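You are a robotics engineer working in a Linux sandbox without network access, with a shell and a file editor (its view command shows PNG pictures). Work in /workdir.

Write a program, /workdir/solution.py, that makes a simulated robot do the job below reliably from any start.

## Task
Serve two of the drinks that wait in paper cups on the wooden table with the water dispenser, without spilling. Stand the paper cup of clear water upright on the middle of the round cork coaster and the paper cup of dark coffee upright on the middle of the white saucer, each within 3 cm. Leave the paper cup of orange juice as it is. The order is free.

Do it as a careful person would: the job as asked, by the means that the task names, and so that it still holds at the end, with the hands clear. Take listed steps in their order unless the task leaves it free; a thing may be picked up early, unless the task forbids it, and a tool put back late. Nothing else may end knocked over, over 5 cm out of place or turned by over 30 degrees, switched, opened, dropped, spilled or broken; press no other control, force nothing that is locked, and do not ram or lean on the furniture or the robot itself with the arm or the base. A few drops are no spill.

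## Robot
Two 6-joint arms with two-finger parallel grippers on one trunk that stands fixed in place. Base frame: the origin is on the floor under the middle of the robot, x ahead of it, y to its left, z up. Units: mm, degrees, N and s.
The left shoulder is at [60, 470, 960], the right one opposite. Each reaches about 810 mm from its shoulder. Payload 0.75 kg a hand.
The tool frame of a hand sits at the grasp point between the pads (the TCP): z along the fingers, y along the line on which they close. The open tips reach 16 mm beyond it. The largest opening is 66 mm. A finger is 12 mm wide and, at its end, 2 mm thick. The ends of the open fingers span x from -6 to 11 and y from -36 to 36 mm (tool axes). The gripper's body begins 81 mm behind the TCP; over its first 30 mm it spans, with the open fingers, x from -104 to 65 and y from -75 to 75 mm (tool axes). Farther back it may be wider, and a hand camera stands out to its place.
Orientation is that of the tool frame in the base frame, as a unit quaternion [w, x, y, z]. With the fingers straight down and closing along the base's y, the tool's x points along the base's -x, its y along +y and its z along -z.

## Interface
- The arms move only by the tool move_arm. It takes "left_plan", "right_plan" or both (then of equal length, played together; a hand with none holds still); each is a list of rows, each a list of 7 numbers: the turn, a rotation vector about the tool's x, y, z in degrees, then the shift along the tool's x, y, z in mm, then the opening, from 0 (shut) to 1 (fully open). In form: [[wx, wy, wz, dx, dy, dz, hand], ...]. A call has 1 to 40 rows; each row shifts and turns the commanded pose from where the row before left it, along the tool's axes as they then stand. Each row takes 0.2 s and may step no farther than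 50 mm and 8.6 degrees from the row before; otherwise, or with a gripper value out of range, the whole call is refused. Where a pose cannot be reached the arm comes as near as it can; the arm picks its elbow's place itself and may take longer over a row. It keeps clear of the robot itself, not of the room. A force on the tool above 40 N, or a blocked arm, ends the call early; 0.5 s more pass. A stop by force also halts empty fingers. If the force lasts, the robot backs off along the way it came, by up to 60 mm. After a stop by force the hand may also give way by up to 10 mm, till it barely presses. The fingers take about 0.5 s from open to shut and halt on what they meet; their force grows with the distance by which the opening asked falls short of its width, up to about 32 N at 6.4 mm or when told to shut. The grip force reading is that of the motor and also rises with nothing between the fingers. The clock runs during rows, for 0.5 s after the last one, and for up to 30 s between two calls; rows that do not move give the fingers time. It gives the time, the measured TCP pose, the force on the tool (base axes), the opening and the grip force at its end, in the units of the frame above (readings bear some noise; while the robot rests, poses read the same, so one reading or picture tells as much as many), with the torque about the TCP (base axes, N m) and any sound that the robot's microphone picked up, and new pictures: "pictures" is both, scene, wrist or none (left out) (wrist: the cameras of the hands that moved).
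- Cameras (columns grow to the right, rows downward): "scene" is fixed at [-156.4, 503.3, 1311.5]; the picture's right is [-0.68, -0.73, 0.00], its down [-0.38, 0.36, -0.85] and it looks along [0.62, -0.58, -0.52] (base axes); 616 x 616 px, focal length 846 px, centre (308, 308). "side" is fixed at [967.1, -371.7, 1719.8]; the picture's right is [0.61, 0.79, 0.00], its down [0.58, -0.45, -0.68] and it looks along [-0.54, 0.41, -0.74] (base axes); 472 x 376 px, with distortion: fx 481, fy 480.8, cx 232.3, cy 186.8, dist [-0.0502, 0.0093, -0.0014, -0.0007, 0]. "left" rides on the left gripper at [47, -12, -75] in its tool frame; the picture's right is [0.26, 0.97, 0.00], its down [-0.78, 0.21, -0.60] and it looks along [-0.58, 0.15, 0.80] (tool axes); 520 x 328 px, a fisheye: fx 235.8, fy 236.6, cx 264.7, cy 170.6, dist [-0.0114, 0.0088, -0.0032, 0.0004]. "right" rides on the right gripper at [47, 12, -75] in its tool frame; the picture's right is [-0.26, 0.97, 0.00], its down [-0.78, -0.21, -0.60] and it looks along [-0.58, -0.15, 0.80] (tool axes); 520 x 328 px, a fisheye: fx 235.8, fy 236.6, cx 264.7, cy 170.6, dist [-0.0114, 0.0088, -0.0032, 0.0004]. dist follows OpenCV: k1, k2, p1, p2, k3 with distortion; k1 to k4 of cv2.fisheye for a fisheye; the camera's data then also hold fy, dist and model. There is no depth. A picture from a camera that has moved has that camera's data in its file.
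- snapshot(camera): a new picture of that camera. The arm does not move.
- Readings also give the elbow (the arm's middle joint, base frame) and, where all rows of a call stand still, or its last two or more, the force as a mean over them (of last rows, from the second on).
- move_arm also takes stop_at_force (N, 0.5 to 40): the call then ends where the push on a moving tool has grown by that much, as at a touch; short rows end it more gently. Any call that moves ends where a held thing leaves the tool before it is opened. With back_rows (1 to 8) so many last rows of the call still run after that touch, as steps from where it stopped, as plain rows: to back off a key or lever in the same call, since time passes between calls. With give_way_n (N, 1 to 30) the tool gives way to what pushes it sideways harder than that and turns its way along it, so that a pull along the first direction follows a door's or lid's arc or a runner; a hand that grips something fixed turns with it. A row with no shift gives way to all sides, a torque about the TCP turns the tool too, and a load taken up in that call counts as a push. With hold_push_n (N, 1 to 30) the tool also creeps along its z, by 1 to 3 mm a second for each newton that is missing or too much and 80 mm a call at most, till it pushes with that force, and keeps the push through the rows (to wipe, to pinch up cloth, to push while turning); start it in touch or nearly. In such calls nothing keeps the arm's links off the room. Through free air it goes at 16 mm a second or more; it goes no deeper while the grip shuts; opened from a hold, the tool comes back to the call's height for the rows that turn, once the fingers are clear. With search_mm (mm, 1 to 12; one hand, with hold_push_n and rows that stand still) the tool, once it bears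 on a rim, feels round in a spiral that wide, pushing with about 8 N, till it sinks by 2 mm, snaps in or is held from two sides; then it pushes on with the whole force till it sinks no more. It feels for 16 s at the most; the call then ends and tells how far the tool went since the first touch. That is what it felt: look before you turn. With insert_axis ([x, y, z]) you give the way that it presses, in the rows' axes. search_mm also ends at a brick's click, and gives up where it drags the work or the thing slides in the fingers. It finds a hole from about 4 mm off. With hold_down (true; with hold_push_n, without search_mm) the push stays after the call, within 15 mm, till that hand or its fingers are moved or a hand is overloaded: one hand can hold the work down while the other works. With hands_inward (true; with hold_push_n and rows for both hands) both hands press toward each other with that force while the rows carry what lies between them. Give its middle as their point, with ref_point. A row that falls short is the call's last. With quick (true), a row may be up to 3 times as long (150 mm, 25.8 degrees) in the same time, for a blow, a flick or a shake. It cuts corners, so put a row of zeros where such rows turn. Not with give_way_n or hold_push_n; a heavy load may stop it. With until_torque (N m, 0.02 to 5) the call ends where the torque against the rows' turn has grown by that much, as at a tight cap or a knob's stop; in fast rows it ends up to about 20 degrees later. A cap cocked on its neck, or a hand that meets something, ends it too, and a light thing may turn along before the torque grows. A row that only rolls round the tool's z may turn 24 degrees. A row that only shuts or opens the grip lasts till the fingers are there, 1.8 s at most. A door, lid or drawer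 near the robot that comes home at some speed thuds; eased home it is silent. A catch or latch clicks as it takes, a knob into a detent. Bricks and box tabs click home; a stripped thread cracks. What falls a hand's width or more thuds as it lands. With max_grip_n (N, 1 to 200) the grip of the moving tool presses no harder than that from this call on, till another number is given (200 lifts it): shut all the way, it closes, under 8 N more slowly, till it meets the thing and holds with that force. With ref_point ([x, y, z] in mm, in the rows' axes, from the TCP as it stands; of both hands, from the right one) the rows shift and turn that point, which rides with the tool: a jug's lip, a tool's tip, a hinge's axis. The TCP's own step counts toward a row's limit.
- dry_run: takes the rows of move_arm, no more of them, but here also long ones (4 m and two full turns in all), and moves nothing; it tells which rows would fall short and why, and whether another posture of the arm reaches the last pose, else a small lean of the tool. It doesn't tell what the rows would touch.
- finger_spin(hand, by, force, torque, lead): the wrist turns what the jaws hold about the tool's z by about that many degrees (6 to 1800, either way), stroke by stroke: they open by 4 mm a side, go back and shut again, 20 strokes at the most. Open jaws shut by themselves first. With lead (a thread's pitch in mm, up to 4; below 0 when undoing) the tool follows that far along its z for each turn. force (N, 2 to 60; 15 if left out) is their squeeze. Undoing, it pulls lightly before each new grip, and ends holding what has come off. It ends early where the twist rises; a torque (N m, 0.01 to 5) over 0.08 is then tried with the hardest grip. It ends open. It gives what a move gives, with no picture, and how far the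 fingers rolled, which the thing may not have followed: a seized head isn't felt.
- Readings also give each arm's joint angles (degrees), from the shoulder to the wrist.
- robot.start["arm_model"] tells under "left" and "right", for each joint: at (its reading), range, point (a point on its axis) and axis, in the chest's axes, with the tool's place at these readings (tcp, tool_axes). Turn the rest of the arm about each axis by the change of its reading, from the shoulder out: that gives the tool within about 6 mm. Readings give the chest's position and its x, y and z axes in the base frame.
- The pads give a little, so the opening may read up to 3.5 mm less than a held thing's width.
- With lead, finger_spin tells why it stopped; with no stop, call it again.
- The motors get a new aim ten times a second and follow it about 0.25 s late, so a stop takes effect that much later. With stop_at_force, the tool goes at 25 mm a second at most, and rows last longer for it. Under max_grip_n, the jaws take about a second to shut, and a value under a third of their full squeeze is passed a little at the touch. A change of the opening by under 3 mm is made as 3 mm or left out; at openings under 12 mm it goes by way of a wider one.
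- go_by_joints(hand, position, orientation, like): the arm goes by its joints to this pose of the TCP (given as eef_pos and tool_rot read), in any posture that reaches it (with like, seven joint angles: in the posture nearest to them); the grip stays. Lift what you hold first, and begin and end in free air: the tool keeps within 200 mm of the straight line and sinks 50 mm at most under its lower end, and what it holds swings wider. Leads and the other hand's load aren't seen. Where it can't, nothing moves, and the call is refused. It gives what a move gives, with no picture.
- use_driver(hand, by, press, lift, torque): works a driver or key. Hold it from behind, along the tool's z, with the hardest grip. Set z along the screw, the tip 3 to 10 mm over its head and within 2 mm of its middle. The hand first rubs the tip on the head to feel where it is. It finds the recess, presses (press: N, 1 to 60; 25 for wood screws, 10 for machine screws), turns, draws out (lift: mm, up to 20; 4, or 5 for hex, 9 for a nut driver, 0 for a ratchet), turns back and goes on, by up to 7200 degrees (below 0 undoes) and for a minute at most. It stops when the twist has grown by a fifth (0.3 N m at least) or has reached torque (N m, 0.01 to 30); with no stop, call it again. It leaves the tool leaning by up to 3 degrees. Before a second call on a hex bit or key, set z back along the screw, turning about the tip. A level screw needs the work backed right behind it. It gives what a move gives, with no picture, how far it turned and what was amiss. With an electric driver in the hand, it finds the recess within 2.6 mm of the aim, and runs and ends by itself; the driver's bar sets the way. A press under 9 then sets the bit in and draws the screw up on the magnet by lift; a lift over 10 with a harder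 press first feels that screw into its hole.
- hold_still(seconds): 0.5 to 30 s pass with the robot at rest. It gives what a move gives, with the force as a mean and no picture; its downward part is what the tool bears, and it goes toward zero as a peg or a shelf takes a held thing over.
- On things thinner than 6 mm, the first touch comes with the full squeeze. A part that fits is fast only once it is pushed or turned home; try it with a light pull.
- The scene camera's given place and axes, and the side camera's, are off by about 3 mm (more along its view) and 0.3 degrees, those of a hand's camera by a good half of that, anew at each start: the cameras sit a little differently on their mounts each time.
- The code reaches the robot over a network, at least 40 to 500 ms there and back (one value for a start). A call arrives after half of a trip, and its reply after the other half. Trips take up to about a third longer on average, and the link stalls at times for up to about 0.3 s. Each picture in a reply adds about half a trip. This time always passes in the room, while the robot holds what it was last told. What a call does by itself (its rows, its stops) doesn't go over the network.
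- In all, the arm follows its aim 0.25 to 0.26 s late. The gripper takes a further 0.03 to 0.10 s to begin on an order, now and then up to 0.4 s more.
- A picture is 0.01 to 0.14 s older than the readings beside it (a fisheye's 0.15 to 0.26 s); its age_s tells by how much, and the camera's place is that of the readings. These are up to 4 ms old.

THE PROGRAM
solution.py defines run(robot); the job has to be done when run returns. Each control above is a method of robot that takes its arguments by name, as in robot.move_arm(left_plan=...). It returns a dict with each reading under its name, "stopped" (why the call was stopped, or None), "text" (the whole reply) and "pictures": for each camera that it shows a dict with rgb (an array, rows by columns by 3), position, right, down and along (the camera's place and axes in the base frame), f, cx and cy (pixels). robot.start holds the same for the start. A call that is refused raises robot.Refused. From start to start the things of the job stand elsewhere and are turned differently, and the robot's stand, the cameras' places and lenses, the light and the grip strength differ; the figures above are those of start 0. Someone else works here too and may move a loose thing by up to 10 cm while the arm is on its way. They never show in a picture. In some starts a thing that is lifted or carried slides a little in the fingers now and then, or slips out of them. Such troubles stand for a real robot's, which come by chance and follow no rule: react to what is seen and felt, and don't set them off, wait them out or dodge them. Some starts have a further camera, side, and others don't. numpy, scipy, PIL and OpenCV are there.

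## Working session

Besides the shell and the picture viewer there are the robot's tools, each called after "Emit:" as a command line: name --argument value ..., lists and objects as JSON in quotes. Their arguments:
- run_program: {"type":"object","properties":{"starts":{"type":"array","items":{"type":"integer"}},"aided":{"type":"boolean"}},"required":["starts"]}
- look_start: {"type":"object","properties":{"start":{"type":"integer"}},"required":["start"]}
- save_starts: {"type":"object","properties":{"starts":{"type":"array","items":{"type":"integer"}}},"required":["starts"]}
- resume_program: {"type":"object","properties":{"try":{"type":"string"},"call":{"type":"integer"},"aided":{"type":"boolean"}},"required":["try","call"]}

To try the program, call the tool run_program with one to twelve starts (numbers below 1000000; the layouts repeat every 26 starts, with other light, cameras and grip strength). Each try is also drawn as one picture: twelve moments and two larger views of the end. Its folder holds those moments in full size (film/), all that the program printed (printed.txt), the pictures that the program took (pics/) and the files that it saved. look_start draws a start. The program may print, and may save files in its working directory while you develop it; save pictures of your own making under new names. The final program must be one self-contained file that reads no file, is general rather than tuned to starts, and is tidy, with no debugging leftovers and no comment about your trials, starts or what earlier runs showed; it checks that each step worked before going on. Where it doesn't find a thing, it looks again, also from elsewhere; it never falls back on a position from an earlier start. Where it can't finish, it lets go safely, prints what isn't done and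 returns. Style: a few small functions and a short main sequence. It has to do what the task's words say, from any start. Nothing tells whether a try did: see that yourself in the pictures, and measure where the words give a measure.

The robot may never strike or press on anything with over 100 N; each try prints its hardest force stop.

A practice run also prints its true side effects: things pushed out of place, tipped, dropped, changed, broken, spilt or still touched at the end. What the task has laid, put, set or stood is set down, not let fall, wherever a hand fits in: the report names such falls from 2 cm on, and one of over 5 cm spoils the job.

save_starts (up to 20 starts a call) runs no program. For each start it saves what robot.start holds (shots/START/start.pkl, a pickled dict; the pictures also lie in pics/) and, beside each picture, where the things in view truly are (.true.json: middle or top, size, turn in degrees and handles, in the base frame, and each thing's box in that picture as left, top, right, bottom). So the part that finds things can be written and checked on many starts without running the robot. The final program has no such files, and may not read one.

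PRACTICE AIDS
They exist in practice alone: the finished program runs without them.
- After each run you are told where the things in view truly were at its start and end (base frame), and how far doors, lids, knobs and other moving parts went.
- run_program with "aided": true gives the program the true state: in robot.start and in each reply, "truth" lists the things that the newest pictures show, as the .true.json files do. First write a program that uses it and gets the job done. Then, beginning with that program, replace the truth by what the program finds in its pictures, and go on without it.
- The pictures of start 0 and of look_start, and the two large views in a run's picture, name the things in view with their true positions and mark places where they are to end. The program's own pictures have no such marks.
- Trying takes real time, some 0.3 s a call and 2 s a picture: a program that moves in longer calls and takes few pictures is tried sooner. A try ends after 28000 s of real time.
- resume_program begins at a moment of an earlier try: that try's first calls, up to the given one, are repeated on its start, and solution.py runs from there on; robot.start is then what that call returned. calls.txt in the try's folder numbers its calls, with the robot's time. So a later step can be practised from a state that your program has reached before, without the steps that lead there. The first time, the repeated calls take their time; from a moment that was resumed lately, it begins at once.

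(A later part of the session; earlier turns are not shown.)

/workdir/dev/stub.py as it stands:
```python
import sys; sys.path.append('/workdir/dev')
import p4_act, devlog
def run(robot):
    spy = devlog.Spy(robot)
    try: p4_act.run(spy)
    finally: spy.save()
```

Emit:
run_program --starts '[388,389,700004,15913,48271,160001,272727,333331,456789,612345,741852,869999]' --aided false

```text
start 388: the program ran to its end; ended at 214 s after 175 calls; force stops 0; side effects: none; picture: runs/041_start388/film.png
truly, at the start (base frame, mm): paper cup middle [611.0, 45.0, 790.0], turned -12.0 degrees; coaster top [501.0, -74.0, 756.0], turned -111.0 degrees; paper cup middle [521.0, 247.0, 790.0], turned -39.0 degrees; saucer top [411.0, 97.0, 756.0], turned -84.0 degrees; coaster middle [501.0, -74.0, 753.0], turned -111.0 degrees; saucer middle [411.0, 97.0, 760.0], turned -84.0 degrees; hot tap lever middle [798.0, -29.0, 913.0], turned to -0.0 degrees (shut 0.0, open 13.0); paper cup middle [631.0, 447.0, 790.0], turned -45.0 degrees
truly, at the end (base frame, mm): paper cup middle [506.0, -81.0, 796.0], turned -30.0 degrees; coaster top [501.0, -75.0, 756.0], turned -111.0 degrees; paper cup middle [414.0, 92.0, 796.0], turned -60.0 degrees; saucer top [411.0, 97.0, 756.0], turned -84.0 degrees; saucer middle [411.0, 97.0, 760.0], turned -84.0 degrees; coaster middle [501.0, -75.0, 753.0], turned -111.0 degrees
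truly, parts that move: hot tap lever turns from 0 (shut) to 13 (open) degrees: -0 at the start, -0 to -0 on the way, -0 at the end; cold tap lever turns from 0 (shut) to 13 (open) degrees: -0 at the start, -0 to -0 on the way, -0 at the end
The coffee is on the saucer.
The water is on the coaster.

start 389: the program ran to its end; ended at 235 s after 174 calls; force stops 0; side effects: none; picture: runs/041_start389/film.png
truly, at the start (base frame, mm): paper cup middle [600.0, -27.0, 790.0], turned 173.0 degrees; coaster top [491.0, -143.0, 756.0], turned -144.0 degrees; paper cup middle [452.0, 171.0, 790.0], turned -118.0 degrees; saucer top [303.0, 79.0, 756.0], turned -45.0 degrees; coaster middle [491.0, -143.0, 753.0], turned -144.0 degrees; saucer middle [303.0, 79.0, 760.0], turned -45.0 degrees; paper cup middle [557.0, 376.0, 790.0], turned -45.0 degrees; hot tap lever middle [798.0, -100.0, 913.0], turned to -0.0 degrees (shut 0.0, open 13.0)
truly, at the end (base frame, mm): paper cup middle [498.0, -133.0, 796.0], turned 174.0 degrees; coaster top [492.0, -142.0, 756.0], turned -144.0 degrees; paper cup middle [301.0, 77.0, 796.0], turned -137.0 degrees; saucer top [302.0, 79.0, 756.0], turned -45.0 degrees; paper cup middle [557.0, 376.0, 790.0], turned -45.0 degrees; coaster middle [492.0, -142.0, 753.0], turned -144.0 degrees; saucer middle [302.0, 79.0, 760.0], turned -45.0 degrees
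truly, parts that move: hot tap lever turns from 0 (shut) to 13 (open) degrees: -0 at the start, -0 to -0 on the way, -0 at the end; cold tap lever turns from 0 (shut) to 13 (open) degrees: -0 at the start, -0 to -0 on the way, -0 at the end
The coffee is on the saucer.
The water is on the coaster.

start 700004: the program ran to its end; ended at 203 s after 183 calls; force stops 0; side effects: none; picture: runs/041_start700004/film.png
truly, at the start (base frame, mm): paper cup middle [475.0, 75.0, 790.0], turned -3.0 degrees; coaster top [376.0, 4.0, 756.0], turned 51.0 degrees; paper cup middle [398.0, 183.0, 790.0], turned 86.0 degrees; saucer top [267.0, 115.0, 756.0], turned -45.0 degrees; paper cup middle [521.0, 412.0, 790.0], turned -45.0 degrees; saucer middle [267.0, 115.0, 760.0], turned -45.0 degrees; coaster middle [376.0, 4.0, 753.0], turned 51.0 degrees
truly, at the end (base frame, mm): paper cup middle [382.0, 12.0, 796.0], turned 1.0 degrees; coaster top [376.0, 4.0, 756.0], turned 51.0 degrees; paper cup middle [265.0, 119.0, 796.0], turned 28.0 degrees; saucer top [267.0, 115.0, 756.0], turned -45.0 degrees; paper cup middle [521.0, 412.0, 790.0], turned -45.0 degrees; saucer middle [267.0, 115.0, 760.0], turned -45.0 degrees
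truly, parts that move: hot tap lever turns from 0 (shut) to 13 (open) degrees: -0 at the start, -0 to -0 on the way, -0 at the end; cold tap lever turns from 0 (shut) to 13 (open) degrees: -0 at the start, -0 to -0 on the way, -0 at the end
The coffee is on the saucer.
The water is on the coaster.

start 15913: the program ran to its end; ended at 254 s after 163 calls; force stops 0; side effects: none; picture: runs/041_start15913/film.png
truly, at the start (base frame, mm): paper cup middle [556.0, 11.0, 790.0], turned 131.0 degrees; coaster top [462.0, -52.0, 756.0], turned 143.0 degrees; paper cup middle [468.0, 175.0, 790.0], turned -177.0 degrees; saucer top [375.0, 77.0, 756.0], turned -45.0 degrees; saucer middle [375.0, 77.0, 760.0], turned -45.0 degrees; coaster middle [462.0, -52.0, 753.0], turned 143.0 degrees; paper cup middle [630.0, 374.0, 790.0], turned -45.0 degrees
truly, at the end (base frame, mm): paper cup middle [463.0, -52.0, 796.0], turned 136.0 degrees; coaster top [462.0, -51.0, 756.0], turned 143.0 degrees; paper cup middle [375.0, 79.0, 796.0], turned 167.0 degrees; saucer top [375.0, 77.0, 756.0], turned -45.0 degrees; paper cup middle [630.0, 374.0, 790.0], turned -45.0 degrees; saucer middle [375.0, 77.0, 760.0], turned -45.0 degrees; coaster middle [462.0, -51.0, 753.0], turned 143.0 degrees
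truly, parts that move: hot tap lever turns from 0 (shut) to 13 (open) degrees: -0 at the start, -0 to -0 on the way, -0 at the end; cold tap lever turns from 0 (shut) to 13 (open) degrees: -0 at the start, -0 to -0 on the way, -0 at the end
The coffee is on the saucer.
The water is on the coaster.

start 48271: the program ran to its end; ended at 333 s after 241 calls; force stops 0; side effects: none; picture: runs/041_start48271/film.png
truly, at the start (base frame, mm): paper cup middle [593.0, 69.0, 790.0], turned 83.0 degrees; coaster top [488.0, -42.0, 756.0], turned 150.0 degrees; paper cup middle [481.0, 202.0, 790.0], turned 145.0 degrees; saucer top [381.0, 67.0, 756.0], turned 46.0 degrees; saucer middle [381.0, 67.0, 760.0], turned 46.0 degrees; coaster middle [488.0, -42.0, 753.0], turned 150.0 degrees; paper cup middle [619.0, 436.0, 790.0], turned -45.0 degrees; hot tap lever middle [798.0, -29.0, 913.0], turned to -0.0 degrees (shut 0.0, open 13.0)
truly, at the end (base frame, mm): paper cup middle [492.0, -44.0, 796.0], turned 70.0 degrees; coaster top [488.0, -43.0, 756.0], turned 150.0 degrees; paper cup middle [382.0, 69.0, 796.0], turned 124.0 degrees; saucer top [381.0, 67.0, 756.0], turned 46.0 degrees; paper cup middle [619.0, 436.0, 790.0], turned -45.0 degrees; saucer middle [381.0, 67.0, 760.0], turned 46.0 degrees; coaster middle [488.0, -43.0, 753.0], turned 150.0 degrees
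truly, parts that move: hot tap lever turns from 0 (shut) to 13 (open) degrees: -0 at the start, -0 to -0 on the way, -0 at the end; cold tap lever turns from 0 (shut) to 13 (open) degrees: -0 at the start, -0 to -0 on the way, -0 at the end
The coffee is on the saucer.
The water is on the coaster.

start 160001: the program ran to its end; ended at 222 s after 178 calls; force stops 0; side effects: none; picture: runs/041_start160001/film.png
truly, at the start (base frame, mm): paper cup middle [612.0, 90.0, 790.0], turned 86.0 degrees; coaster top [519.0, -20.0, 756.0], turned -71.0 degrees; paper cup middle [489.0, 270.0, 790.0], turned -2.0 degrees; saucer top [381.0, 183.0, 756.0], turned 136.0 degrees; paper cup middle [650.0, 466.0, 790.0], turned -45.0 degrees; saucer middle [381.0, 183.0, 760.0], turned 136.0 degrees; coaster middle [519.0, -20.0, 753.0], turned -71.0 degrees
truly, at the end (base frame, mm): paper cup middle [521.0, -27.0, 796.0], turned 74.0 degrees; coaster top [519.0, -20.0, 756.0], turned -71.0 degrees; paper cup middle [376.0, 186.0, 796.0], turned -14.0 degrees; saucer top [381.0, 183.0, 756.0], turned 136.0 degrees; saucer middle [381.0, 183.0, 760.0], turned 136.0 degrees
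truly, parts that move: hot tap lever turns from 0 (shut) to 13 (open) degrees: -0 at the start, -0 to -0 on the way, -0 at the end; cold tap lever turns from 0 (shut) to 13 (open) degrees: -0 at the start, -0 to -0 on the way, -0 at the end
The coffee is on the saucer.
The water is on the coaster.

start 272727: the program ran to its end; ended at 278 s after 244 calls; force stops 0; side effects: none; picture: runs/041_start272727/film.png
truly, at the start (base frame, mm): paper cup middle [584.0, 72.0, 790.0], turned -53.0 degrees; coaster top [565.0, -80.0, 756.0], turned -38.0 degrees; paper cup middle [538.0, 230.0, 790.0], turned 57.0 degrees; saucer top [355.0, 141.0, 756.0], turned -61.0 degrees; saucer middle [355.0, 141.0, 760.0], turned -61.0 degrees; paper cup middle [622.0, 438.0, 790.0], turned -45.0 degrees; coaster middle [565.0, -80.0, 753.0], turned -38.0 degrees
truly, at the end (base frame, mm): paper cup middle [573.0, -79.0, 796.0], turned -63.0 degrees; coaster top [565.0, -80.0, 756.0], turned -38.0 degrees; paper cup middle [363.0, 145.0, 796.0], turned 35.0 degrees; saucer top [355.0, 141.0, 756.0], turned -61.0 degrees; paper cup middle [622.0, 438.0, 790.0], turned -45.0 degrees; saucer middle [355.0, 141.0, 760.0], turned -61.0 degrees; coaster middle [565.0, -80.0, 753.0], turned -38.0 degrees
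truly, parts that move: hot tap lever turns from 0 (shut) to 13 (open) degrees: -0 at the start, -0 to -0 on the way, -0 at the end; cold tap lever turns from 0 (shut) to 13 (open) degrees: -0 at the start, -0 to -0 on the way, -0 at the end
The coffee is on the saucer.
The water is on the coaster.

start 333331: the program ran to its end; ended at 295 s after 246 calls; force stops 0; side effects: none; picture: runs/041_start333331/film.png
truly, at the start (base frame, mm): paper cup middle [617.0, 95.0, 790.0], turned -143.0 degrees; coaster top [597.0, -66.0, 756.0], turned -41.0 degrees; paper cup middle [520.0, 274.0, 790.0], turned 159.0 degrees; saucer top [376.0, 157.0, 756.0], turned -64.0 degrees; saucer middle [376.0, 157.0, 760.0], turned -64.0 degrees; coaster middle [597.0, -66.0, 753.0], turned -41.0 degrees
truly, at the end (base frame, mm): paper cup middle [602.0, -61.0, 796.0], turned -153.0 degrees; coaster top [597.0, -66.0, 756.0], turned -41.0 degrees; paper cup middle [373.0, 163.0, 796.0], turned 138.0 degrees; saucer top [376.0, 157.0, 756.0], turned -64.0 degrees; paper cup middle [661.0, 477.0, 790.0], turned -45.0 degrees; saucer middle [376.0, 157.0, 760.0], turned -64.0 degrees; coaster middle [597.0, -66.0, 753.0], turned -41.0 degrees
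truly, parts that move: hot tap lever turns from 0 (shut) to 13 (open) degrees: -0 at the start, -0 to -0 on the way, -0 at the end; cold tap lever turns from 0 (shut) to 13 (open) degrees: -0 at the start, -0 to -0 on the way, -0 at the end; dispenser power switch turns from -12 (shut) to 12 (open) degrees: -12 at the start, -12 to -12 on the way, -12 at the end; dispenser heat switch turns from -12 (shut) to 12 (open) degrees: -12 at the start, -12 to -12 on the way, -12 at the end
The coffee is on the saucer.
The water is on the coaster.

start 456789: the program ran to its end; ended at 215 s after 168 calls; force stops 0; side effects: none; picture: runs/041_start456789/film.png
truly, at the start (base frame, mm): paper cup middle [605.0, -29.0, 790.0], turned 23.0 degrees; coaster top [440.0, -92.0, 756.0], turned -140.0 degrees; paper cup middle [504.0, 226.0, 790.0], turned -17.0 degrees; saucer top [339.0, 43.0, 756.0], turned -45.0 degrees; saucer middle [339.0, 43.0, 760.0], turned -45.0 degrees; coaster middle [440.0, -92.0, 753.0], turned -140.0 degrees; paper cup middle [593.0, 340.0, 790.0], turned -45.0 degrees
truly, at the end (base frame, mm): paper cup middle [437.0, -98.0, 796.0], turned 29.0 degrees; coaster top [440.0, -92.0, 756.0], turned -140.0 degrees; paper cup middle [342.0, 31.0, 796.0], turned -45.0 degrees; saucer top [339.0, 43.0, 756.0], turned -45.0 degrees; paper cup middle [593.0, 340.0, 790.0], turned -45.0 degrees; coaster middle [440.0, -92.0, 753.0], turned -140.0 degrees; saucer middle [339.0, 43.0, 760.0], turned -45.0 degrees
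truly, parts that move: hot tap lever turns from 0 (shut) to 13 (open) degrees: -0 at the start, -0 to -0 on the way, -0 at the end; cold tap lever turns from 0 (shut) to 13 (open) degrees: -0 at the start, -0 to -0 on the way, -0 at the end
The coffee is on the saucer.
The water is on the coaster.

start 612345: the program ran to its end; ended at 183 s after 169 calls; force stops 0; side effects: none; picture: runs/041_start612345/film.png
truly, at the start (base frame, mm): paper cup middle [581.0, 113.0, 790.0], turned 72.0 degrees; coaster top [513.0, -21.0, 756.0], turned -68.0 degrees; paper cup middle [486.0, 265.0, 790.0], turned -107.0 degrees; saucer top [402.0, 129.0, 756.0], turned -46.0 degrees; saucer middle [402.0, 129.0, 760.0], turned -46.0 degrees; coaster middle [513.0, -21.0, 753.0], turned -68.0 degrees; paper cup middle [626.0, 443.0, 790.0], turned -45.0 degrees
truly, at the end (base frame, mm): paper cup middle [515.0, -23.0, 796.0], turned 59.0 degrees; coaster top [513.0, -21.0, 756.0], turned -68.0 degrees; paper cup middle [402.0, 131.0, 796.0], turned -125.0 degrees; saucer top [402.0, 129.0, 756.0], turned -46.0 degrees; paper cup middle [626.0, 443.0, 790.0], turned -45.0 degrees; saucer middle [402.0, 129.0, 760.0], turned -46.0 degrees
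truly, parts that move: hot tap lever turns from 0 (shut) to 13 (open) degrees: -0 at the start, -0 to -0 on the way, -0 at the end; cold tap lever turns from 0 (shut) to 13 (open) degrees: -0 at the start, -0 to -0 on the way, -0 at the end
The coffee is on the saucer.
The water is on the coaster.

start 741852: the program ran to its end; ended at 312 s after 254 calls; force stops 0; side effects: none; picture: runs/041_start741852/film.png
truly, at the start (base frame, mm): paper cup middle [541.0, 81.0, 790.0], turned -174.0 degrees; coaster top [565.0, -100.0, 756.0], turned -32.0 degrees; paper cup middle [500.0, 220.0, 790.0], turned 43.0 degrees; saucer top [324.0, 147.0, 756.0], turned 122.0 degrees; saucer middle [324.0, 147.0, 760.0], turned 122.0 degrees; coaster middle [565.0, -100.0, 753.0], turned -32.0 degrees; paper cup middle [593.0, 409.0, 790.0], turned -45.0 degrees
truly, at the end (base frame, mm): paper cup middle [561.0, -102.0, 796.0], turned 174.0 degrees; coaster top [565.0, -100.0, 756.0], turned -32.0 degrees; paper cup middle [325.0, 145.0, 796.0], turned 28.0 degrees; saucer top [324.0, 147.0, 756.0], turned 122.0 degrees; paper cup middle [593.0, 409.0, 790.0], turned -45.0 degrees; saucer middle [324.0, 147.0, 760.0], turned 122.0 degrees; coaster middle [565.0, -100.0, 753.0], turned -32.0 degrees
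truly, parts that move: hot tap lever turns from 0 (shut) to 13 (open) degrees: -0 at the start, -0 to -0 on the way, -0 at the end; cold tap lever turns from 0 (shut) to 13 (open) degrees: -0 at the start, -0 to -0 on the way, -0 at the end
The coffee is on the saucer.
The water is on the coaster.

start 869999: the program ran to its end; ended at 293 s after 239 calls; force stops 0; side effects: none; picture: runs/041_start869999/film.png
truly, at the start (base frame, mm): paper cup middle [584.0, 72.0, 790.0], turned -53.0 degrees; coaster top [565.0, -80.0, 756.0], turned -38.0 degrees; paper cup middle [538.0, 230.0, 790.0], turned 57.0 degrees; saucer top [355.0, 142.0, 756.0], turned -61.0 degrees; saucer middle [355.0, 142.0, 760.0], turned -61.0 degrees; coaster middle [565.0, -80.0, 753.0], turned -38.0 degrees; paper cup middle [621.0, 438.0, 790.0], turned -45.0 degrees
truly, at the end (base frame, mm): paper cup middle [560.0, -77.0, 796.0], turned -61.0 degrees; coaster top [565.0, -80.0, 756.0], turned -38.0 degrees; paper cup middle [358.0, 141.0, 796.0], turned 33.0 degrees; saucer top [355.0, 142.0, 756.0], turned -61.0 degrees; paper cup middle [621.0, 438.0, 790.0], turned -45.0 degrees; saucer middle [355.0, 142.0, 760.0], turned -61.0 degrees; coaster middle [565.0, -80.0, 753.0], turned -38.0 degrees
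truly, parts that move: hot tap lever turns from 0 (shut) to 13 (open) degrees: -0 at the start, -0 to -0 on the way, -0 at the end; cold tap lever turns from 0 (shut) to 13 (open) degrees: -0 at the start, -0 to -0 on the way, -0 at the end
The coffee is on the saucer.
The water is on the coaster.
```

View /workdir/runs/041_start456789/film.png

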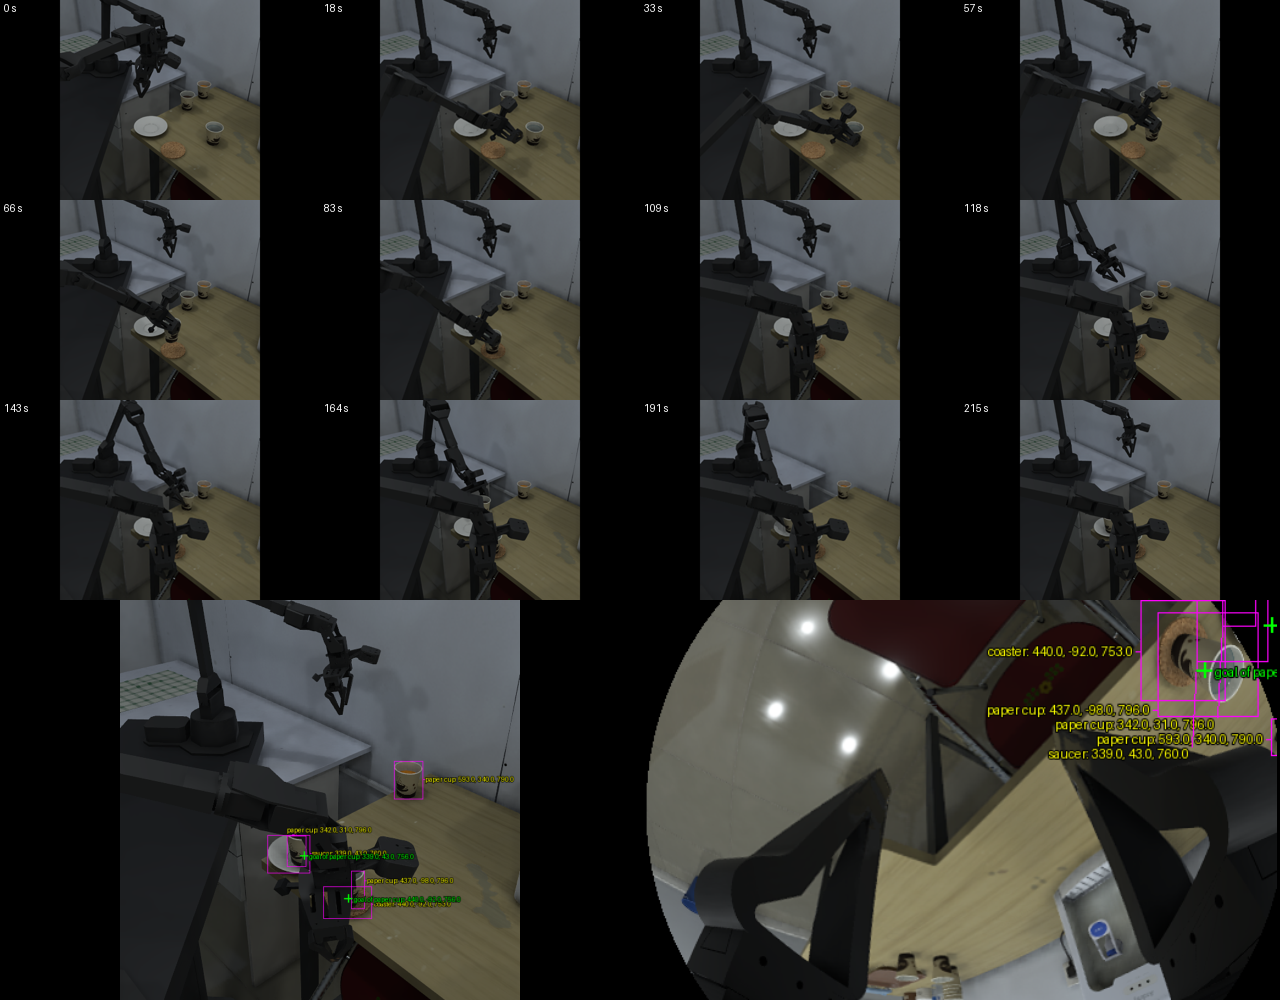

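```bash
cd /workdir && cp solution.py dev/final_v2.py && cat runs/039_*/printed.txt runs/040_*/printed.txt runs/041_*/printed.txt | sort | uniq -c; ls runs/041_start456789 | head; ls runs | sed 's/_start.*//' | uniq -c | tail -15; grep -n "open(\|np.load\|imread\|imwrite\|pickle" solution.py
```

```text
     36 The coffee is on the saucer.
     36 The water is on the coaster.
calls.txt
film
film.png
pics
printed.txt
solution.py
      6 027
      4 028
      4 029
      6 030
     10 031
     10 032
     12 033
     12 034
     12 035
     12 036
      1 037
      8 038
     12 039
     12 040
     12 041
513:    def open(self):
800:    hand.open()
```

```bash
cd /workdir && for d in runs/*; do echo "$d $(md5sum < $d/solution.py | cut -c1-6) $(wc -l < $d/solution.py) truth=$(grep -c truth $d/solution.py)"; done | awk '{split($1,a,"_"); k=a[1]" "$2" "$3" "$4; c[k]++; s[k]=s[k]" "a[2]} END{for(k in c) print k, c[k], s[k]}' | sort | cut -c1-170; md5sum dev/final_v1.py solution.py dev/stub.py; head -5 runs/001*/calls.txt | cut -c1-200; head -5 runs/037*/calls.txt | cut -c1-200
```

```text
runs/003 18081b 54 truth=1 1  start0
runs/004 7eead2 9 truth=2 1  start0
runs/005 30fd6c 18 truth=0 1  start0
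runs/007 5ac28a 12 truth=1 4  start1 start21 start3 start4
runs/008 a18567 6 truth=0 1  start1
runs/009 a18567 6 truth=0 6  start26 start30 start32 start36 start37 start38
runs/010 cb5ecf 19 truth=0 1  start37
runs/011 a18567 6 truth=0 12  start32 start39 start40 start41 start42 start43 start44 start45 start46 start47 start48 start49
runs/012 a9ccce 17 truth=0 1  start32
runs/013 d218c5 24 truth=0 1  start32
runs/014 a18567 6 truth=0 3  start32 start41 start43
runs/015 b96d34 7 truth=0 2  start41 start43
runs/016 dc46b7 3 truth=0 2  start41 start43
runs/017 87eb4d 3 truth=0 4  start26 start36 start41 start43
runs/018 5b80ab 3 truth=0 4  start26 start36 start41 start43
runs/019 35b885 3 truth=0 3  start36 start41 start43
runs/020 76377e 3 truth=0 2  start36 start43
runs/021 a18567 6 truth=0 3  start32 start41 start43
runs/022 a18567 6 truth=0 6  start26 start36 start37 start38 start41 start43
runs/023 b0329a 7 truth=1 1  start43
runs/024 a18567 6 truth=0 5  start26 start32 start36 start41 start43
runs/025 a18567 6 truth=0 4  start26 start32 start36 start41
runs/026 a18567 6 truth=0 6  start29 start31 start32 start43 start45 start58
runs/027 a18567 6 truth=0 6  start29 start32 start43 start46 start58 start84
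runs/028 a18567 6 truth=0 4  start110 start32 start58 start84
runs/029 a18567 6 truth=0 4  start110 start32 start58 start84
runs/030 a18567 6 truth=0 6  start110 start32 start51 start52 start58 start84
runs/031 7559ec 36 truth=0 10  start53 start54 start55 start56 start57 start59 start60 start61 start62 start63
runs/032 a18567 6 truth=0 10  start26 start29 start36 start41 start43 start54 start56 start57 start62 start63
runs/033 a18567 6 truth=0 12  start141 start142 start143 start144 start145 start146 start148 start149 start150 start152 start153 start154
runs/034 08c1b9 824 truth=0 12  start260 start261 start262 start263 start264 start265 start266 start267 start268 start269 start270 start271
runs/035 08c1b9 824 truth=0 12  start272 start273 start274 start275 start276 start277 start278 start279 start280 start281 start282 start283
runs/036 08c1b9 824 truth=0 12  start100002 start123456 start250001 start284 start285 start31337 start404040 start520006 start654321 start77777 start808080 start999983
runs/037 e26348 2 truth=0 1  start100002
runs/038 a18567 6 truth=0 8  start100002 start266 start285 start292 start318 start344 start404040 start520006
runs/039 491ff4 835 truth=0 12  start364 start365 start366 start367 start368 start369 start370 start371 start372 start373 start374 start375
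runs/040 491ff4 835 truth=0 12  start376 start377 start378 start379 start380 start381 start382 start383 start384 start385 start386 start387
runs/041 491ff4 835 truth=0 12  start15913 start160001 start272727 start333331 start388 start389 start456789 start48271 start612345 start700004 start741852 start869999
08c1b9b07bbaf13d21adbc735b9593a2  dev/final_v1.py
491ff419c0a7e991f4306ba3b4793aa6  solution.py
a1856730a044f071d076dd1b3871d9a4  dev/stub.py
1 1.3 s go_by_joints
2 3.2 s go_by_joints
3 9.1 s move_arm
4 11.8 s move_arm
5 12.0 s dry_runhead: cannot open 'runs/001*/calls.txt' for reading: No such file or directory
```

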